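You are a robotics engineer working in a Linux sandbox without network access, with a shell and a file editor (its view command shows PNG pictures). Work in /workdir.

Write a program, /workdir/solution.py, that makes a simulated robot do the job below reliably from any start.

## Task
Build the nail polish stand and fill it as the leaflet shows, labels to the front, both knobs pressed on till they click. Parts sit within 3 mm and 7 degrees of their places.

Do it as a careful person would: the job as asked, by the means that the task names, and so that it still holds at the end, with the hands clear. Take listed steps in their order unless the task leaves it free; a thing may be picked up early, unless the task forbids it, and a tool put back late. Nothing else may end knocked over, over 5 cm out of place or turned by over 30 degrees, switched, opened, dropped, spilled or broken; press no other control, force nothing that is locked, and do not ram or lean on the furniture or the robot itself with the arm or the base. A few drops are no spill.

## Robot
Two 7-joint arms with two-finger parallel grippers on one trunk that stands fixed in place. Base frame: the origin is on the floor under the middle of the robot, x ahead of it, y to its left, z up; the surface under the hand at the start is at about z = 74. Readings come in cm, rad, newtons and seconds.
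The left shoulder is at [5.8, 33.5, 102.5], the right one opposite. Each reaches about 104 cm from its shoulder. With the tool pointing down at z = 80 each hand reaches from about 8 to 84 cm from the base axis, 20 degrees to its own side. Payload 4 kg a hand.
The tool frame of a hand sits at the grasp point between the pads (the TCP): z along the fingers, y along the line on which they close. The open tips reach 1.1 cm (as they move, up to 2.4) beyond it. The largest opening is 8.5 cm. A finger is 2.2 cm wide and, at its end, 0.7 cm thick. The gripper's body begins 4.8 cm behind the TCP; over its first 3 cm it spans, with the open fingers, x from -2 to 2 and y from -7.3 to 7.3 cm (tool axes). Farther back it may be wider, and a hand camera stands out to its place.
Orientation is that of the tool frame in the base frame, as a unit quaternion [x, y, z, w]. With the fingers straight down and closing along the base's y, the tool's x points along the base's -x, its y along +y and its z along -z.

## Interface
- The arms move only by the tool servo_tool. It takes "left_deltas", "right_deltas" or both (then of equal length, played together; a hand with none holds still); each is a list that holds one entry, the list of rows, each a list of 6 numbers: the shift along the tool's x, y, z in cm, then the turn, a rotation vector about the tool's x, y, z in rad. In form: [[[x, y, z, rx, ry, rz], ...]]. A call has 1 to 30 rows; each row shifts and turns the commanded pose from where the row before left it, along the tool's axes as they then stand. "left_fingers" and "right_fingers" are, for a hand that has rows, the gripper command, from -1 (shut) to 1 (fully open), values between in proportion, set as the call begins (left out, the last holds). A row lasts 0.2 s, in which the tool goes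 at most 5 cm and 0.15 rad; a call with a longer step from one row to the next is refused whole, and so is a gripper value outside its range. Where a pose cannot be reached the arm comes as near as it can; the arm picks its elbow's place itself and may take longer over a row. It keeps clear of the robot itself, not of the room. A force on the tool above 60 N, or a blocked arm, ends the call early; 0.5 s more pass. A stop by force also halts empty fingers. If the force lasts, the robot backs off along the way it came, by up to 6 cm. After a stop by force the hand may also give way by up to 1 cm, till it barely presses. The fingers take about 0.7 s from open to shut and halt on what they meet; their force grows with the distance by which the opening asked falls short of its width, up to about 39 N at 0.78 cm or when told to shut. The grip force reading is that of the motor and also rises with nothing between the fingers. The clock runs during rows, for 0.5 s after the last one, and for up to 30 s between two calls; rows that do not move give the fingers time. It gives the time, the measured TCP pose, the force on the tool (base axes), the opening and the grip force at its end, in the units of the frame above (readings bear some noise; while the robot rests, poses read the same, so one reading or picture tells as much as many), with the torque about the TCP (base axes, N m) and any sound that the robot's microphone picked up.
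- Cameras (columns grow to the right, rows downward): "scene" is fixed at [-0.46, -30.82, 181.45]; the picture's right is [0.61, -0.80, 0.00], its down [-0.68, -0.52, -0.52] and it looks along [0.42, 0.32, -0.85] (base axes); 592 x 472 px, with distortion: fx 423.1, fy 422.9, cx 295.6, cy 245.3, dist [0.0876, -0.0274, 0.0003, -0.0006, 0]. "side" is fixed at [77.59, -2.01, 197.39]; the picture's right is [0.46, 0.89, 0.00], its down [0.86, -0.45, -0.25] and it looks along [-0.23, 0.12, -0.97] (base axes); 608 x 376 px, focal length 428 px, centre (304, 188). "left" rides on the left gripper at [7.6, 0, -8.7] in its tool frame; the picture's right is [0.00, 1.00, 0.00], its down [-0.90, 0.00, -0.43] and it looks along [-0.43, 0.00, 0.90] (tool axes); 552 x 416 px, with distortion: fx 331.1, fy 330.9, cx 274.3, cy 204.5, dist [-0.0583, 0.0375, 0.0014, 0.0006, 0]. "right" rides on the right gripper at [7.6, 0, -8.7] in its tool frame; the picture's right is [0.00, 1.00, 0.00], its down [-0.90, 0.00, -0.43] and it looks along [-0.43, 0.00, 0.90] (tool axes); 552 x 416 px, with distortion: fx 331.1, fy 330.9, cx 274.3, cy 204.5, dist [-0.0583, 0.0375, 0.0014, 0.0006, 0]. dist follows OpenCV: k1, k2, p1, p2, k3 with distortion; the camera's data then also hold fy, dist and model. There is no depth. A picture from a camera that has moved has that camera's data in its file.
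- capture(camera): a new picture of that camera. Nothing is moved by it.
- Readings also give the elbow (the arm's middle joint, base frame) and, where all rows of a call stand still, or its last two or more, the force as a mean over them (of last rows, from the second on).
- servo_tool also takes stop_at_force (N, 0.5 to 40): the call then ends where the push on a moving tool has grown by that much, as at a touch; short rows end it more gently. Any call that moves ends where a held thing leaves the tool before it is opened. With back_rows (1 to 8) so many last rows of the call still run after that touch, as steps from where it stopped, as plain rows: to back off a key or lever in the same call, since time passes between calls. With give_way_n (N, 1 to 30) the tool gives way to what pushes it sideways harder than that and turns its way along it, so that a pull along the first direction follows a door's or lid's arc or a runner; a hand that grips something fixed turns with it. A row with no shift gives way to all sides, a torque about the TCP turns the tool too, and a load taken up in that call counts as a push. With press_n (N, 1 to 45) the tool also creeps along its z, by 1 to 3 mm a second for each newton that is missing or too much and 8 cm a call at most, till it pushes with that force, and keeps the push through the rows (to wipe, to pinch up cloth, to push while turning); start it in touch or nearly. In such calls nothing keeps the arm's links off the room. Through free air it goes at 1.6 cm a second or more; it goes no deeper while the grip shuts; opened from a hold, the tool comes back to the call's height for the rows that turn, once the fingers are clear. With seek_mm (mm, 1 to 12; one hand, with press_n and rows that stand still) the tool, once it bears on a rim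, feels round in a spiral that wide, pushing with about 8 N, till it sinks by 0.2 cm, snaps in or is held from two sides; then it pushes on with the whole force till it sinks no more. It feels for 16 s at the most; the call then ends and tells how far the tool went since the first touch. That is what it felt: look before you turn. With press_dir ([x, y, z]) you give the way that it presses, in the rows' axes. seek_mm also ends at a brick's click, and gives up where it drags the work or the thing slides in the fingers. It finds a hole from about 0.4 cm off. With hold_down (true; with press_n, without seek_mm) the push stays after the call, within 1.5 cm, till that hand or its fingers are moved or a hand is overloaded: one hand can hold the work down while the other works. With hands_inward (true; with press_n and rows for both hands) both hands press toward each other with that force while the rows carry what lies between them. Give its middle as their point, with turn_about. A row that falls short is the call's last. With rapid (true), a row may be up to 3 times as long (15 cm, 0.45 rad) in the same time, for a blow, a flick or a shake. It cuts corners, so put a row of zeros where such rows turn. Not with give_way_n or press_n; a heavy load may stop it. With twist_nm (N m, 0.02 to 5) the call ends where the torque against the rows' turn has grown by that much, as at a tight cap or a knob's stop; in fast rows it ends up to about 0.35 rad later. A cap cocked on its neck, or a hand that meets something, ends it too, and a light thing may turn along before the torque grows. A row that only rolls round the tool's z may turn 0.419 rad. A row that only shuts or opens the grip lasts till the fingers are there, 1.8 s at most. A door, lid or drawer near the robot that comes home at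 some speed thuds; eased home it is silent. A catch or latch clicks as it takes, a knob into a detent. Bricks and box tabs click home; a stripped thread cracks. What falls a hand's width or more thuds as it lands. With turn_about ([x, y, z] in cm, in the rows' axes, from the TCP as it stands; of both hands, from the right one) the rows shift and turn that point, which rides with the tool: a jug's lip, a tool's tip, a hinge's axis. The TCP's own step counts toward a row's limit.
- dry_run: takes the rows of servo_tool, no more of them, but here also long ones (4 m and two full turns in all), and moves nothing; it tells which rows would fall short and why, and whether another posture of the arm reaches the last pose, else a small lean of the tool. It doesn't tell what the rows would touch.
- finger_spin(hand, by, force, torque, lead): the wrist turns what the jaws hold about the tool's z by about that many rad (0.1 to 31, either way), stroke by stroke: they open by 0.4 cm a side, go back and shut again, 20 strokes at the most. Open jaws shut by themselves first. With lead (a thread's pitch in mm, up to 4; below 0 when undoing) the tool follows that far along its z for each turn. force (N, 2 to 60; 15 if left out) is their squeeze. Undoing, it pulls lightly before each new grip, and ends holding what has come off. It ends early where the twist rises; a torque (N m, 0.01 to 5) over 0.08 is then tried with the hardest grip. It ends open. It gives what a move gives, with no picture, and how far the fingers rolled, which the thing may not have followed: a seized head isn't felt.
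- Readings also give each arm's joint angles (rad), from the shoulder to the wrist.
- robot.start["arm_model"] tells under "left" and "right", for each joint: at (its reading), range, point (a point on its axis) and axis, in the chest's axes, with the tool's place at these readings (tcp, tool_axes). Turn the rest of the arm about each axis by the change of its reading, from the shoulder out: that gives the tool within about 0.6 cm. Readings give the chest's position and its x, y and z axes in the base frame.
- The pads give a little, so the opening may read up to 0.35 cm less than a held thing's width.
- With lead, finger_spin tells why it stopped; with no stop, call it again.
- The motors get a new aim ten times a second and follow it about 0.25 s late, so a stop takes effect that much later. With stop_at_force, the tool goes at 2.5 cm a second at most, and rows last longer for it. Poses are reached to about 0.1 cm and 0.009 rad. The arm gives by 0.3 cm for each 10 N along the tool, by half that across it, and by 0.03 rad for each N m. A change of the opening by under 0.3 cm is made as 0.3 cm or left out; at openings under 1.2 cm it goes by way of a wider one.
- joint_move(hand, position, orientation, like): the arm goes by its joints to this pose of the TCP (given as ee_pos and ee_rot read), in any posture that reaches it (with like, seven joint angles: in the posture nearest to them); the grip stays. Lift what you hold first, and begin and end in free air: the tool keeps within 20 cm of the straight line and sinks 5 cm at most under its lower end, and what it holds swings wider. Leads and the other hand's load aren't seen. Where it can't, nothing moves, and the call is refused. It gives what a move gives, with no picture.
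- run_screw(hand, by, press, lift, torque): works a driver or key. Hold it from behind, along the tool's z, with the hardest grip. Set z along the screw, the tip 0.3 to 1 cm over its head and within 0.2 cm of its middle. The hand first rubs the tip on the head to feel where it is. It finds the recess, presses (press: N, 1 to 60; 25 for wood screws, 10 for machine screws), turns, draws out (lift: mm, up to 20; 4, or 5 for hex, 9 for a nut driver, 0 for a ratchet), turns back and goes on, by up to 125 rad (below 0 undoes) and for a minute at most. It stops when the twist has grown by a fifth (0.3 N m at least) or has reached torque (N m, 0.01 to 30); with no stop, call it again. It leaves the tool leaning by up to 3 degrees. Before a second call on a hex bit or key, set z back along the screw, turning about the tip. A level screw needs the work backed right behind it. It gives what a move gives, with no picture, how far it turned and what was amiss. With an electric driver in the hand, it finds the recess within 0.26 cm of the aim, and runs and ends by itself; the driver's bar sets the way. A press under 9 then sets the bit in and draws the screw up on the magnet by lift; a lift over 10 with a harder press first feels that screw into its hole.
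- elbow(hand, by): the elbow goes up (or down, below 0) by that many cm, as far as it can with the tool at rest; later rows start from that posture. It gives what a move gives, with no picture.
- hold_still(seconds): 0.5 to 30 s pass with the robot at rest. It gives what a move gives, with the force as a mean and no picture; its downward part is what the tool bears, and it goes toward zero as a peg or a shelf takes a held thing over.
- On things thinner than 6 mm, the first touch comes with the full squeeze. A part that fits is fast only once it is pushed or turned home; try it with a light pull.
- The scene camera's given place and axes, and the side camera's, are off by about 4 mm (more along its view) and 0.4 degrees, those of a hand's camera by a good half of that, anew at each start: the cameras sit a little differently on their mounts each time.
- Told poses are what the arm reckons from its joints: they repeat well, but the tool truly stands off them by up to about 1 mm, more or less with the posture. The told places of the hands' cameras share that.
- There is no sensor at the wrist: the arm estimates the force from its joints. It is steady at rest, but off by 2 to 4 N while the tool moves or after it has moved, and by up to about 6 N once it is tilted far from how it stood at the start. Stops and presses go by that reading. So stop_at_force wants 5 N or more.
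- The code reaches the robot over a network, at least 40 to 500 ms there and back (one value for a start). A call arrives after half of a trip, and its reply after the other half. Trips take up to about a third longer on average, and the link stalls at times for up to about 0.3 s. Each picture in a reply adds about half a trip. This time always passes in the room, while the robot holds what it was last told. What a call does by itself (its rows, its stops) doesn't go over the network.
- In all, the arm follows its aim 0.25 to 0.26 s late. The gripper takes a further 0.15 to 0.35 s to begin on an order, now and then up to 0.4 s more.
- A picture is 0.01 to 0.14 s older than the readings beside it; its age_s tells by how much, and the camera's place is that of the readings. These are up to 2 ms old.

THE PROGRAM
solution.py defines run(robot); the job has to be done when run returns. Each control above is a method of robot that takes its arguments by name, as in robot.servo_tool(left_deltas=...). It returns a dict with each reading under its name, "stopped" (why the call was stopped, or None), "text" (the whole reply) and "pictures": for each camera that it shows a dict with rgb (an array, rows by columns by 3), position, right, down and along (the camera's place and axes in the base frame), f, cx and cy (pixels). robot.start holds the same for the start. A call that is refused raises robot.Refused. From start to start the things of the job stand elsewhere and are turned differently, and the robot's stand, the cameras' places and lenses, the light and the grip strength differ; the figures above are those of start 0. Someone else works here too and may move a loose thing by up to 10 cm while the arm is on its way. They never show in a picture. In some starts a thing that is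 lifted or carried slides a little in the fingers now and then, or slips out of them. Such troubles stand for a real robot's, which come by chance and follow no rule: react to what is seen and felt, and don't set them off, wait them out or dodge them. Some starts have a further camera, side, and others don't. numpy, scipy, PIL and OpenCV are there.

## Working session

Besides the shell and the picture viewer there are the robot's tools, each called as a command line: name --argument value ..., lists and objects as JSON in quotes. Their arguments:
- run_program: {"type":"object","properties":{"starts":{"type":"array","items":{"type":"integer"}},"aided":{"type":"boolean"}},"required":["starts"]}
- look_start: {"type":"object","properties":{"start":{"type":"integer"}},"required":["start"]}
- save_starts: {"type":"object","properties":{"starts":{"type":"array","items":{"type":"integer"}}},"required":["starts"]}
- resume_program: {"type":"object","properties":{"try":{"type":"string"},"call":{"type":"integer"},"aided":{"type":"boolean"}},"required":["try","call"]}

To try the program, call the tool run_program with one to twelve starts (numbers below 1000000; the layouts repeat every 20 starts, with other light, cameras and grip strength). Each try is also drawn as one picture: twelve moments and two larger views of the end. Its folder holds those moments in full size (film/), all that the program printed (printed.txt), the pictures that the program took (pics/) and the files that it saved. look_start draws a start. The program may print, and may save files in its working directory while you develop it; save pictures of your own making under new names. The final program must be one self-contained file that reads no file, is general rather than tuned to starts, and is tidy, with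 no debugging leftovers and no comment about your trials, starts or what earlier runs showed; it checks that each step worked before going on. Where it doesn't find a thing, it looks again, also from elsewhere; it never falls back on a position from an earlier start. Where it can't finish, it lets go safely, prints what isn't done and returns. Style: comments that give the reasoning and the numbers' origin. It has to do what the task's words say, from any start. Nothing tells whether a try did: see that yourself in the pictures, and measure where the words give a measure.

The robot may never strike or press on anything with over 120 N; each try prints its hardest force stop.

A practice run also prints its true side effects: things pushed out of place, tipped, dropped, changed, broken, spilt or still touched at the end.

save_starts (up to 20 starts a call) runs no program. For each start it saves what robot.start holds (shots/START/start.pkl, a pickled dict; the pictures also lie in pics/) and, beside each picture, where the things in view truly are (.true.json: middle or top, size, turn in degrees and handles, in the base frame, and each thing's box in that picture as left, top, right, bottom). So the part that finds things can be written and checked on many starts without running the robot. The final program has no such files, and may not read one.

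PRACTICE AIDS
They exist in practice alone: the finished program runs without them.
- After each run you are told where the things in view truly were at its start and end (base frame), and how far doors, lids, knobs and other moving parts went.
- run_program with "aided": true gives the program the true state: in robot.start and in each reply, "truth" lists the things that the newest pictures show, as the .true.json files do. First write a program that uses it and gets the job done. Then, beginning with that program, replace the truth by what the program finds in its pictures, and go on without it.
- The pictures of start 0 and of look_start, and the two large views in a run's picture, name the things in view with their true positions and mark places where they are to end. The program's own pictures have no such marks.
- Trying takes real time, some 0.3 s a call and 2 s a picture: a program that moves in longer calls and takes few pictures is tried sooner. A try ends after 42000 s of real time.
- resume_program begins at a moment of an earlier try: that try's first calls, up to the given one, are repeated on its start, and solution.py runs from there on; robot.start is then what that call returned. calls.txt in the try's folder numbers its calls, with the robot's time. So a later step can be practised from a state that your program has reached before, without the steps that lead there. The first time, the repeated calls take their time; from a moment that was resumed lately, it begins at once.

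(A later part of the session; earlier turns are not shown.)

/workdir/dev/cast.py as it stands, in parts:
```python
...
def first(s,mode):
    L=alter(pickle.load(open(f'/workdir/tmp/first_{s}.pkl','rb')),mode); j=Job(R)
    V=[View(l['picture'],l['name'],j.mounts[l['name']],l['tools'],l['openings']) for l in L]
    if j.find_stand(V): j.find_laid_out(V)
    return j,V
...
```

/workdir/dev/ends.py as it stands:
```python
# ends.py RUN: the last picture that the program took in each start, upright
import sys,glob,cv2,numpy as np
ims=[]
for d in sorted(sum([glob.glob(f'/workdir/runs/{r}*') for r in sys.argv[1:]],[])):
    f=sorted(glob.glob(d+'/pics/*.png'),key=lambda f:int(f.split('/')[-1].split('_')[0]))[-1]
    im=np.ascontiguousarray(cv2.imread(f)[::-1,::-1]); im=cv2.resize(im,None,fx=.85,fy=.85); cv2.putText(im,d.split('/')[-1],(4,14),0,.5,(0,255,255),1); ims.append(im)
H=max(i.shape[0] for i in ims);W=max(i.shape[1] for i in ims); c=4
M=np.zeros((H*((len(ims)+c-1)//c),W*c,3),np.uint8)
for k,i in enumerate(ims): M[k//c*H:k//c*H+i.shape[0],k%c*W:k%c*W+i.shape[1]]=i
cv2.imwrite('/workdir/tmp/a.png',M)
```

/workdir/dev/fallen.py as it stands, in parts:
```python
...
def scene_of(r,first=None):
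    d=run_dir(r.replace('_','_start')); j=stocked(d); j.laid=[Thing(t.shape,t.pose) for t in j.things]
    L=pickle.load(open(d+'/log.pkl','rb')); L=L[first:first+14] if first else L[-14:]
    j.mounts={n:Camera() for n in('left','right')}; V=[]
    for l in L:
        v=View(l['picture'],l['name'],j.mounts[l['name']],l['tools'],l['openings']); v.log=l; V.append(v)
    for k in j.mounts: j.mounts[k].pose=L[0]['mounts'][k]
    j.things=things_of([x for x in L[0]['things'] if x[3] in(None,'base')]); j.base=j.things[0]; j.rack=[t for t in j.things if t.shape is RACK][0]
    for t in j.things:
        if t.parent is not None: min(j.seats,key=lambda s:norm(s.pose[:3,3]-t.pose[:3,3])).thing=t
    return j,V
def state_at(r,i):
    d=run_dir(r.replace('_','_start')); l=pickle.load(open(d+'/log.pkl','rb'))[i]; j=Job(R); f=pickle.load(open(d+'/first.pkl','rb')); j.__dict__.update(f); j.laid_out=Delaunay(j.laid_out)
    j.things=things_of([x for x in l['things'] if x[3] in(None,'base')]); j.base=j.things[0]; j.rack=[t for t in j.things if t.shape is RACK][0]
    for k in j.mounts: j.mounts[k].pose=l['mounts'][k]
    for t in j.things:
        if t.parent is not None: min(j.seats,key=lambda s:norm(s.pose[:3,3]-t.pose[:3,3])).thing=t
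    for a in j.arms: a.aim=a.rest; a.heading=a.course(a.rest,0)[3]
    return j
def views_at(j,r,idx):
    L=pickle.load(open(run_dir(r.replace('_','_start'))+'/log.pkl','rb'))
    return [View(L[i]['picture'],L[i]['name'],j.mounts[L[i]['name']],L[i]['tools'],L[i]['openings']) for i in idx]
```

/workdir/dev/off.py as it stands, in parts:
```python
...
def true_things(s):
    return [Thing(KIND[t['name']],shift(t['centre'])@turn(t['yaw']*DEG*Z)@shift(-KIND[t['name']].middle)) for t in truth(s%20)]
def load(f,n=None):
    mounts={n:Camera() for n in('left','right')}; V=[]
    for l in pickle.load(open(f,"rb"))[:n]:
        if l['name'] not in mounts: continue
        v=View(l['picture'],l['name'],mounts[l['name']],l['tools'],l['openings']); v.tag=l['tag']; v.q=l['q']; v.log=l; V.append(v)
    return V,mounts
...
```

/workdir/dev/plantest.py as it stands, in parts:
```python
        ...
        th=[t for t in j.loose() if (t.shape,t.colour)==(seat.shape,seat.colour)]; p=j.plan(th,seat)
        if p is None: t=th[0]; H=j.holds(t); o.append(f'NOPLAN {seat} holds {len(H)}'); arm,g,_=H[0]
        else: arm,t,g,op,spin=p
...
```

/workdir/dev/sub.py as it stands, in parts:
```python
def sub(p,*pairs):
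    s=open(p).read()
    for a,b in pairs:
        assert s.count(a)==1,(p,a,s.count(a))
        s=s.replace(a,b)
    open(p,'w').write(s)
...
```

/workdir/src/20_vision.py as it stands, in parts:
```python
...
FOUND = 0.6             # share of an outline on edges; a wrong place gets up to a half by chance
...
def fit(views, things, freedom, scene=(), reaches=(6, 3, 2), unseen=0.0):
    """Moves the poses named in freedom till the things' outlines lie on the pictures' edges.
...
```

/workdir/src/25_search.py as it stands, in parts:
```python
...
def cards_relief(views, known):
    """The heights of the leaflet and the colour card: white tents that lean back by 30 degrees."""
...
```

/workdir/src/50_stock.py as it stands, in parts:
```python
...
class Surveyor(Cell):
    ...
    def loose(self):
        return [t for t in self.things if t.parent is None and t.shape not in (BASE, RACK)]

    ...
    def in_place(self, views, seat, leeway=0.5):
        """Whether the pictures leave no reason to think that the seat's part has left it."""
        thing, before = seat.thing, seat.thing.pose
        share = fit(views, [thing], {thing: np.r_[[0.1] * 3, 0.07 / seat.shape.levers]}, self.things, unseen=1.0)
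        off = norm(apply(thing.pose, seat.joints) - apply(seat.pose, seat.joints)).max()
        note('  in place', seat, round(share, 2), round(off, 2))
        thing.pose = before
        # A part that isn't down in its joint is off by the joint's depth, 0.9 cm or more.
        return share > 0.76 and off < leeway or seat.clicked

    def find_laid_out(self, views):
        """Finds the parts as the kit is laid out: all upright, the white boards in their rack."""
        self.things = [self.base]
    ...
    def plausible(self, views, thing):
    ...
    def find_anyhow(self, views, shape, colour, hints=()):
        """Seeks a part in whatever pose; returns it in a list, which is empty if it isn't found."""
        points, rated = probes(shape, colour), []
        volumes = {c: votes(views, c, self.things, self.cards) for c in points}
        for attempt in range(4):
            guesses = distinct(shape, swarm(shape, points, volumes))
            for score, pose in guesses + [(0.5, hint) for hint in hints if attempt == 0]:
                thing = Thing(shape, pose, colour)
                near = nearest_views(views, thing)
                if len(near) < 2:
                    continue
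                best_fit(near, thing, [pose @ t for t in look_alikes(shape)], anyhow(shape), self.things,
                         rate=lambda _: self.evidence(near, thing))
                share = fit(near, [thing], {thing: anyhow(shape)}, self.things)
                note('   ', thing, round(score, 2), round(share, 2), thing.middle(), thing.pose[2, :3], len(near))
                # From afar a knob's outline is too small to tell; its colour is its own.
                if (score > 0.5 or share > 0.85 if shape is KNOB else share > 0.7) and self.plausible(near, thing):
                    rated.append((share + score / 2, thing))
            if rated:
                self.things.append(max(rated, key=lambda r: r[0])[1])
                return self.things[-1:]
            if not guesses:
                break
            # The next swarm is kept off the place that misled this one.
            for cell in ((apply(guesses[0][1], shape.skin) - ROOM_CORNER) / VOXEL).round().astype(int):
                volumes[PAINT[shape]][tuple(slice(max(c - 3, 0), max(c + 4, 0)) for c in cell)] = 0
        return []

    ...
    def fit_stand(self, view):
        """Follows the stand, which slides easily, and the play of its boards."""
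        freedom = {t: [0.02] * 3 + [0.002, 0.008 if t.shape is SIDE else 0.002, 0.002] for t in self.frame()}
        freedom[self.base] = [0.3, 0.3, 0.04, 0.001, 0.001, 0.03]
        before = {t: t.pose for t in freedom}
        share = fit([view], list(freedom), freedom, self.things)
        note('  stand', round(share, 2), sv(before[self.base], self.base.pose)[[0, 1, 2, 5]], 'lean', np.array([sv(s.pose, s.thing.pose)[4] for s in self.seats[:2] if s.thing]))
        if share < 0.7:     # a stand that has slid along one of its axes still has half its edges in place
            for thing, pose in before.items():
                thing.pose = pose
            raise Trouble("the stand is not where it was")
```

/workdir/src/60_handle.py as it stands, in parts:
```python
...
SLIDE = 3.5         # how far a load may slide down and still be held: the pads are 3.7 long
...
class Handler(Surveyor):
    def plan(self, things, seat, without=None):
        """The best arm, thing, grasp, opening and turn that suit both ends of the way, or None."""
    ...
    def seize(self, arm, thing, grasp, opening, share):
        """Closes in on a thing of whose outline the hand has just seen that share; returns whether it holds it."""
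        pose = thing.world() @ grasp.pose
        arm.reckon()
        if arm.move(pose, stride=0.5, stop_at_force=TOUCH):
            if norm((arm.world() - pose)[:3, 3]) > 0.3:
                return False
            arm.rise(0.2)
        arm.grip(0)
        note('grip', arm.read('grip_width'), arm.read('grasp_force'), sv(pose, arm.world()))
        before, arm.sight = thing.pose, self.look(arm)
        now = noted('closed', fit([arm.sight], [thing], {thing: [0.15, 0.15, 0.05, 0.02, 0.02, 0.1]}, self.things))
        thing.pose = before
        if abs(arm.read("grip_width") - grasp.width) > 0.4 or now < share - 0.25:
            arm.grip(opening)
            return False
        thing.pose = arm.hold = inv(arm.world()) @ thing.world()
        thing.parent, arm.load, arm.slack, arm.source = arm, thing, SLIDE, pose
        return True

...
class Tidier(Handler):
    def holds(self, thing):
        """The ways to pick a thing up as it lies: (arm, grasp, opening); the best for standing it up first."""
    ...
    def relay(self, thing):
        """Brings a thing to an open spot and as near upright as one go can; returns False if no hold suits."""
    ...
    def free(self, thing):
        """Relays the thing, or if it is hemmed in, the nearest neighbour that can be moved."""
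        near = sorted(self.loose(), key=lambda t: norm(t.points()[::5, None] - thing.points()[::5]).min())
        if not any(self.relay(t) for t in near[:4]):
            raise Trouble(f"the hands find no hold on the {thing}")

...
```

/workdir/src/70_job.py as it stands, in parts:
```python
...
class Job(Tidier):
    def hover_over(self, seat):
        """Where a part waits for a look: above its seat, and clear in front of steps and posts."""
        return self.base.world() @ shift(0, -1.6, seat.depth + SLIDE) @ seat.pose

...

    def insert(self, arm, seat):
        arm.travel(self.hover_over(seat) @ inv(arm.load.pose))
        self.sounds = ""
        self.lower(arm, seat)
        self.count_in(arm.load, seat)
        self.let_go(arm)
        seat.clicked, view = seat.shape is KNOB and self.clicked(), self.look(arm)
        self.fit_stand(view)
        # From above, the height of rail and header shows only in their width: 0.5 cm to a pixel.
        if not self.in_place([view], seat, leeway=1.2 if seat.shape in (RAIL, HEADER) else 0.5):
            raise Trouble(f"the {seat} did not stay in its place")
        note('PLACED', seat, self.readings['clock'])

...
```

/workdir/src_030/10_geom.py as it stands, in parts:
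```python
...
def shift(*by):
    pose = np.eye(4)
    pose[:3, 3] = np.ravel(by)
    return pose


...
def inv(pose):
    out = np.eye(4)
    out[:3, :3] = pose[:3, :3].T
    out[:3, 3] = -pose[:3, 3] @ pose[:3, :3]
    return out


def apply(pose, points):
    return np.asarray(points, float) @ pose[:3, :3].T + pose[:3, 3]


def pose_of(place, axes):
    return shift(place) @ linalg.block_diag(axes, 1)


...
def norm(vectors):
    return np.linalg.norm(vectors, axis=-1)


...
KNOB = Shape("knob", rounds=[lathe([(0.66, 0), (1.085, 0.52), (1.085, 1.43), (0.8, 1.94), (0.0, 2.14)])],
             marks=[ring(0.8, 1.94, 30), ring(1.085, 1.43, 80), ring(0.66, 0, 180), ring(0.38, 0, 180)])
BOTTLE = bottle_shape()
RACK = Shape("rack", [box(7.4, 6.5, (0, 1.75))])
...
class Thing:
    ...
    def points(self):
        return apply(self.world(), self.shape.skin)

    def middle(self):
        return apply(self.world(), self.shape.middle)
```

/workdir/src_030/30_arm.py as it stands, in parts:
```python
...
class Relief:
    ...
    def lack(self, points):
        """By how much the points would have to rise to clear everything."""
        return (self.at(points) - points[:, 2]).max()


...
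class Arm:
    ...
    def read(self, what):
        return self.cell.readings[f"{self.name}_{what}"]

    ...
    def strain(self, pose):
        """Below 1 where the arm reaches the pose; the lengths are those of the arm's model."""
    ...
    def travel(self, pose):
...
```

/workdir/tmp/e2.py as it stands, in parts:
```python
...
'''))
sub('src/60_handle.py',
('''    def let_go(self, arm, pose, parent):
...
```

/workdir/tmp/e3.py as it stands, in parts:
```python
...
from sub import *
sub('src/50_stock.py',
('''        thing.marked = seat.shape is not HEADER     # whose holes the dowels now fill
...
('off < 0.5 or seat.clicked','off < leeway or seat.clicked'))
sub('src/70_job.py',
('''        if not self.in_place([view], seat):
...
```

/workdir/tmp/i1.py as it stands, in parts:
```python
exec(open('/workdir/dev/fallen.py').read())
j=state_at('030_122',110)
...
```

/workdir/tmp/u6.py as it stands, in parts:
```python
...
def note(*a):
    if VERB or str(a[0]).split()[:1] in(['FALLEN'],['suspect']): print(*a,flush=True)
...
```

View /workdir/tmp/a.png

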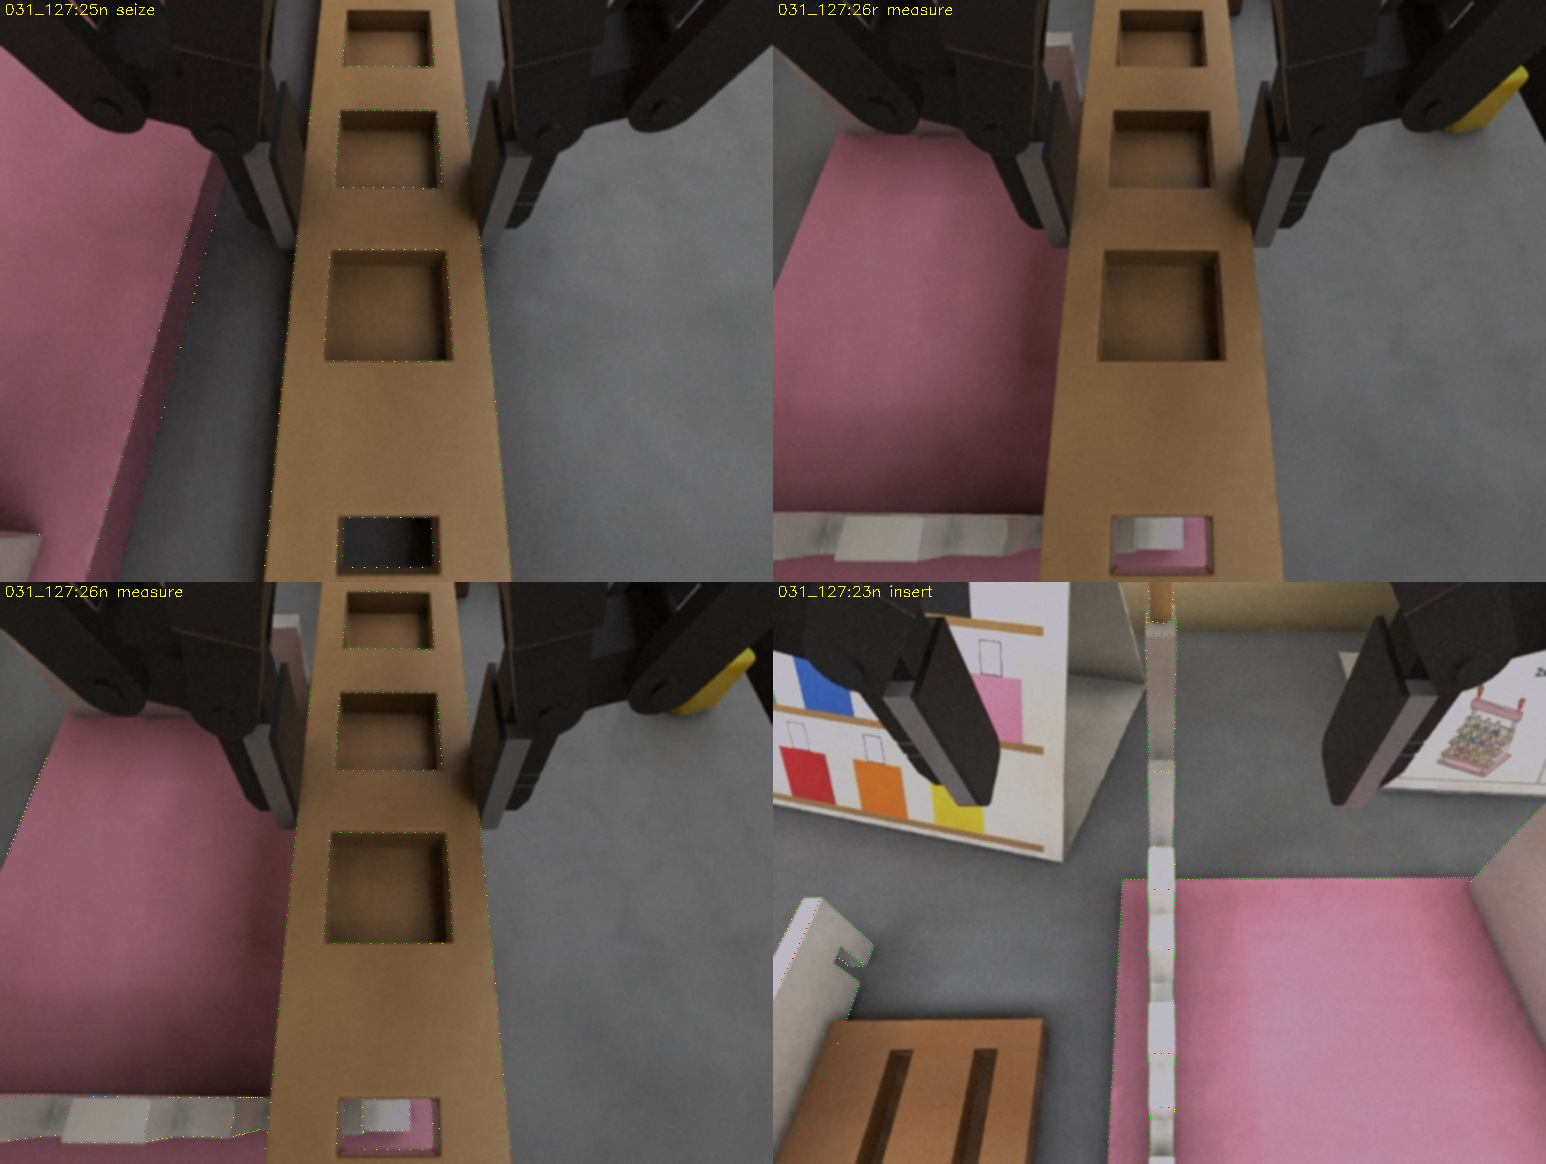

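```bash
cd /workdir && grep "^  in place" runs/03*/notes.txt | awk '{s=$(NF-1); o=$NF; if (s<0.86 || o>0.33) print}' | sed 's/notes.txt://' | sort | uniq | head -50; echo; grep "^  still" runs/03*/notes.txt | awk '$NF<0.8' | sort | uniq -c; echo; grep -B2 "^closed" runs/03*/notes.txt | grep closed | awk '$NF<0.75'; grep "^pre" runs/03*/notes.txt | awk '$3<0.8' | cut -c1-60
```

```text
runs/030_start118/  in place brown bottle 0.83 0.21
runs/030_start118/  in place header 0.96 0.78
runs/030_start124/  in place four-well tier 0.82 0.09
runs/030_start124/  in place header 0.99 0.67
runs/030_start124/  in place knob 0.8 0.16
runs/031_start125/  in place four-well tier 0.79 0.09
runs/031_start126/  in place knob 0.84 0.12
runs/031_start127/  in place four-well tier 0.76 0.09
runs/031_start127/  in place four-well tier 0.77 0.08
runs/031_start127/  in place four-well tier 0.77 0.09
runs/031_start127/  in place four-well tier 0.78 0.08
runs/031_start127/  in place header 0.92 0.37
runs/031_start128/  in place knob 0.82 0.12
runs/031_start132/  in place header 0.97 0.34
runs/031_start134/  in place knob 0.84 0.12
runs/031_start136/  in place knob 0.85 0.04

      1 runs/030_start115/notes.txt:  still 0.76
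      1 runs/030_start115/notes.txt:  still 0.78
      1 runs/030_start120/notes.txt:  still 0.62
      1 runs/030_start120/notes.txt:  still 0.66
      1 runs/030_start121/notes.txt:  still 0.75
      1 runs/030_start121/notes.txt:  still 0.76
      1 runs/030_start123/notes.txt:  still 0.72
      2 runs/030_start123/notes.txt:  still 0.74
      1 runs/030_start123/notes.txt:  still 0.79
      2 runs/031_start125/notes.txt:  still 0.74
      1 runs/031_start125/notes.txt:  still 0.75
      1 runs/031_start125/notes.txt:  still 0.76
      1 runs/031_start126/notes.txt:  still 0.64
      1 runs/031_start126/notes.txt:  still 0.67
      1 runs/031_start126/notes.txt:  still 0.76
      1 runs/031_start126/notes.txt:  still 0.77
      1 runs/031_start127/notes.txt:  still 0.29
      1 runs/031_start127/notes.txt:  still 0.43
      1 runs/031_start127/notes.txt:  still 0.54
      1 runs/031_start128/notes.txt:  still 0.76
      1 runs/031_start128/notes.txt:  still 0.77
      1 runs/031_start131/notes.txt:  still 0.56
      1 runs/031_start131/notes.txt:  still 0.58
      2 runs/031_start131/notes.txt:  still 0.6
      3 runs/031_start131/notes.txt:  still 0.61
      1 runs/031_start131/notes.txt:  still 0.62
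      2 runs/031_start131/notes.txt:  still 0.66
      1 runs/031_start131/notes.txt:  still 0.75
      1 runs/031_start133/notes.txt:  still 0.75
      1 runs/031_start139/notes.txt:  still 0.73
      1 runs/031_start139/notes.txt:  still 0.77

runs/030_start109/notes.txt:closed 0.06
runs/030_start121/notes.txt:closed 0.03
runs/031_start127/notes.txt:closed 0.74
runs/031_start131/notes.txt:closed 0.03
runs/031_start127/notes.txt:pre left 0.76 [-0.045 -0.045 -0.
```

```bash
cd /workdir && cp -r src src_031b && python3 - <<'E'
import sys; sys.path.insert(0,'dev')
from sub import *
sub('src/50_stock.py',
('''        # A part that isn't down in its joint is off by the joint's depth, 0.9 cm or more.
        return share > 0.76 and off < leeway or seat.clicked
''','''        # A part that isn't down in its joint is off by the joint's depth, 0.9 cm or more.
        if share > 0.76 and off < leeway or seat.clicked:
            return True
        return any(s.thing and seat in s.bearers and self.in_place(views, s) for s in self.seats)
'''),
('''                # From afar a knob's outline is too small to tell; its colour is its own.
                if (score > 0.5 or share > 0.85 if shape is KNOB else share > 0.7) and self.plausible(near, thing):
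''','''                # From afar, before there is a hint, a knob's outline is too small to tell; its colour has to.
                needed = 0.7 if shape is not KNOB else 0.85 if score <= 0.5 else FOUND if hints else 0
                if share > needed and self.plausible(near, thing):
'''),
('share = fit([view], list(freedom), freedom, self.things)\n','share = fit([view], list(freedom), freedom, self.things, unseen=1.0)\n'))
sub('src/60_handle.py',
('thing.parent, arm.load, arm.slack, arm.source = arm, thing, SLIDE, pose','thing.parent, arm.load, arm.slack, arm.source = arm, thing, min(SLIDE, thing.shape.radius), pose'),
('''        near = sorted(self.loose(), key=lambda t: norm(t.points()[::5, None] - thing.points()[::5]).min())
        if not any(self.relay(t) for t in near[:4]):
''','''        gaps = {t: norm(t.points()[::5, None] - thing.points()[::5]).min() for t in self.loose()}
        if not any(gaps[t] < 12 and self.relay(t) for t in sorted(gaps, key=gaps.get)):
'''))
sub('src/70_job.py',
('''    def insert(self, arm, seat):
        arm.travel(self.hover_over(seat) @ inv(arm.load.pose))
''','''    def carry_low(self, arm, goal):
        """Turns the load and takes it toward the goal just over the table, as far as the way is free."""
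        relief, start = self.relief(4.0), pose_of(arm.aim[:3, 3], goal[:3, :3])
        line = [shift(share * (goal - start)[:3, 3] * (1, 1, 0)) @ start for share in np.linspace(0, 1, 30)]
        free = list(itertools.takewhile(lambda p: relief.lack(apply(p, arm.points())) < 0 and arm.strain(p) < 1, line))
        note('LOW', arm.aim[:3, 3], len(free), [p[:3, 3] for p in free[-1:]], goal[:3, 3])
        if free:
            arm.travel(free[-1])

    def insert(self, arm, seat):
        hover = self.hover_over(seat) @ inv(arm.load.pose)
        if seat.shape is KNOB:      # dropped from any height, it would bounce and roll off the table
            self.carry_low(arm, hover)
        arm.travel(hover)
'''))
E
cat > tmp/v7.py <<'E'
# plans on every layout with the new cards relief
exec(open('/workdir/dev/fallen.py').read())
seen=set()
for d in sorted(glob.glob('/workdir/runs/0[23]*/first.pkl'))[::-1]:
    d=d[:-10]; s=int(d.split('start')[1]); n=s%20
    if n in seen or n%2!=int(sys.argv[1]) or not os.path.exists(f'tmp/first_{s}.pkl') or s==131: continue
    L=pickle.load(open(d+'/log.pkl','rb'))
    if L[0]['things']: continue
    r=d.split('/')[-1].replace('start',''); seen.add(n); j=state_at(r,14); V=views_at(j,r,range(14))
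    j.cards=cards_relief(V,[t for t in j.things if t.shape not in(BOTTLE,KNOB,RACK)]); o=[]; T=true_things(n)
    for b in j.things:
        c=[t for t in T if t.shape is BOTTLE and b.shape is BOTTLE and norm(t.middle()-b.middle())<1]
        if c: b.pose=c[0].pose
    for i,seat in enumerate(j.seats):
        th=[t for t in j.loose() if (t.shape,t.colour)==(seat.shape,seat.colour)]; p=j.plan(th,seat)
        if p is None: t=th[0]; H=j.holds(t); o.append(f'NOPLAN {seat} holds {len(H)}')
        else: arm,t,g,op,spin=p
        t.parent=j.base; t.pose=seat.pose; seat.thing=t
    print(n,s,' | '.join(o),flush=True)
E
export OMP_NUM_THREADS=1; (python3 tmp/v7.py 0 > tmp/o0 2>&1 & python3 tmp/v7.py 1 > tmp/o1 2>&1; wait); cat tmp/o0 tmp/o1
```

```text
16 136 
14 134 
12 132 
10 130 NOPLAN brown bottle holds 704
8 128 
6 126 
4 124 
2 122 
0 120 
18 118 
19 139 
17 137 
13 133 
7 127 
5 125 
3 123 NOPLAN brown bottle holds 258 | NOPLAN blue bottle holds 164
1 121 
15 115 
9 109 NOPLAN three-well tier holds 94
11 91 
```

```bash
cd /workdir && cat src/*.py dev/aid.py > solution.py && python3 -c "import ast;ast.parse(open('solution.py').read())" && python3 dev/ends.py 031
```

```text
(no output)
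```

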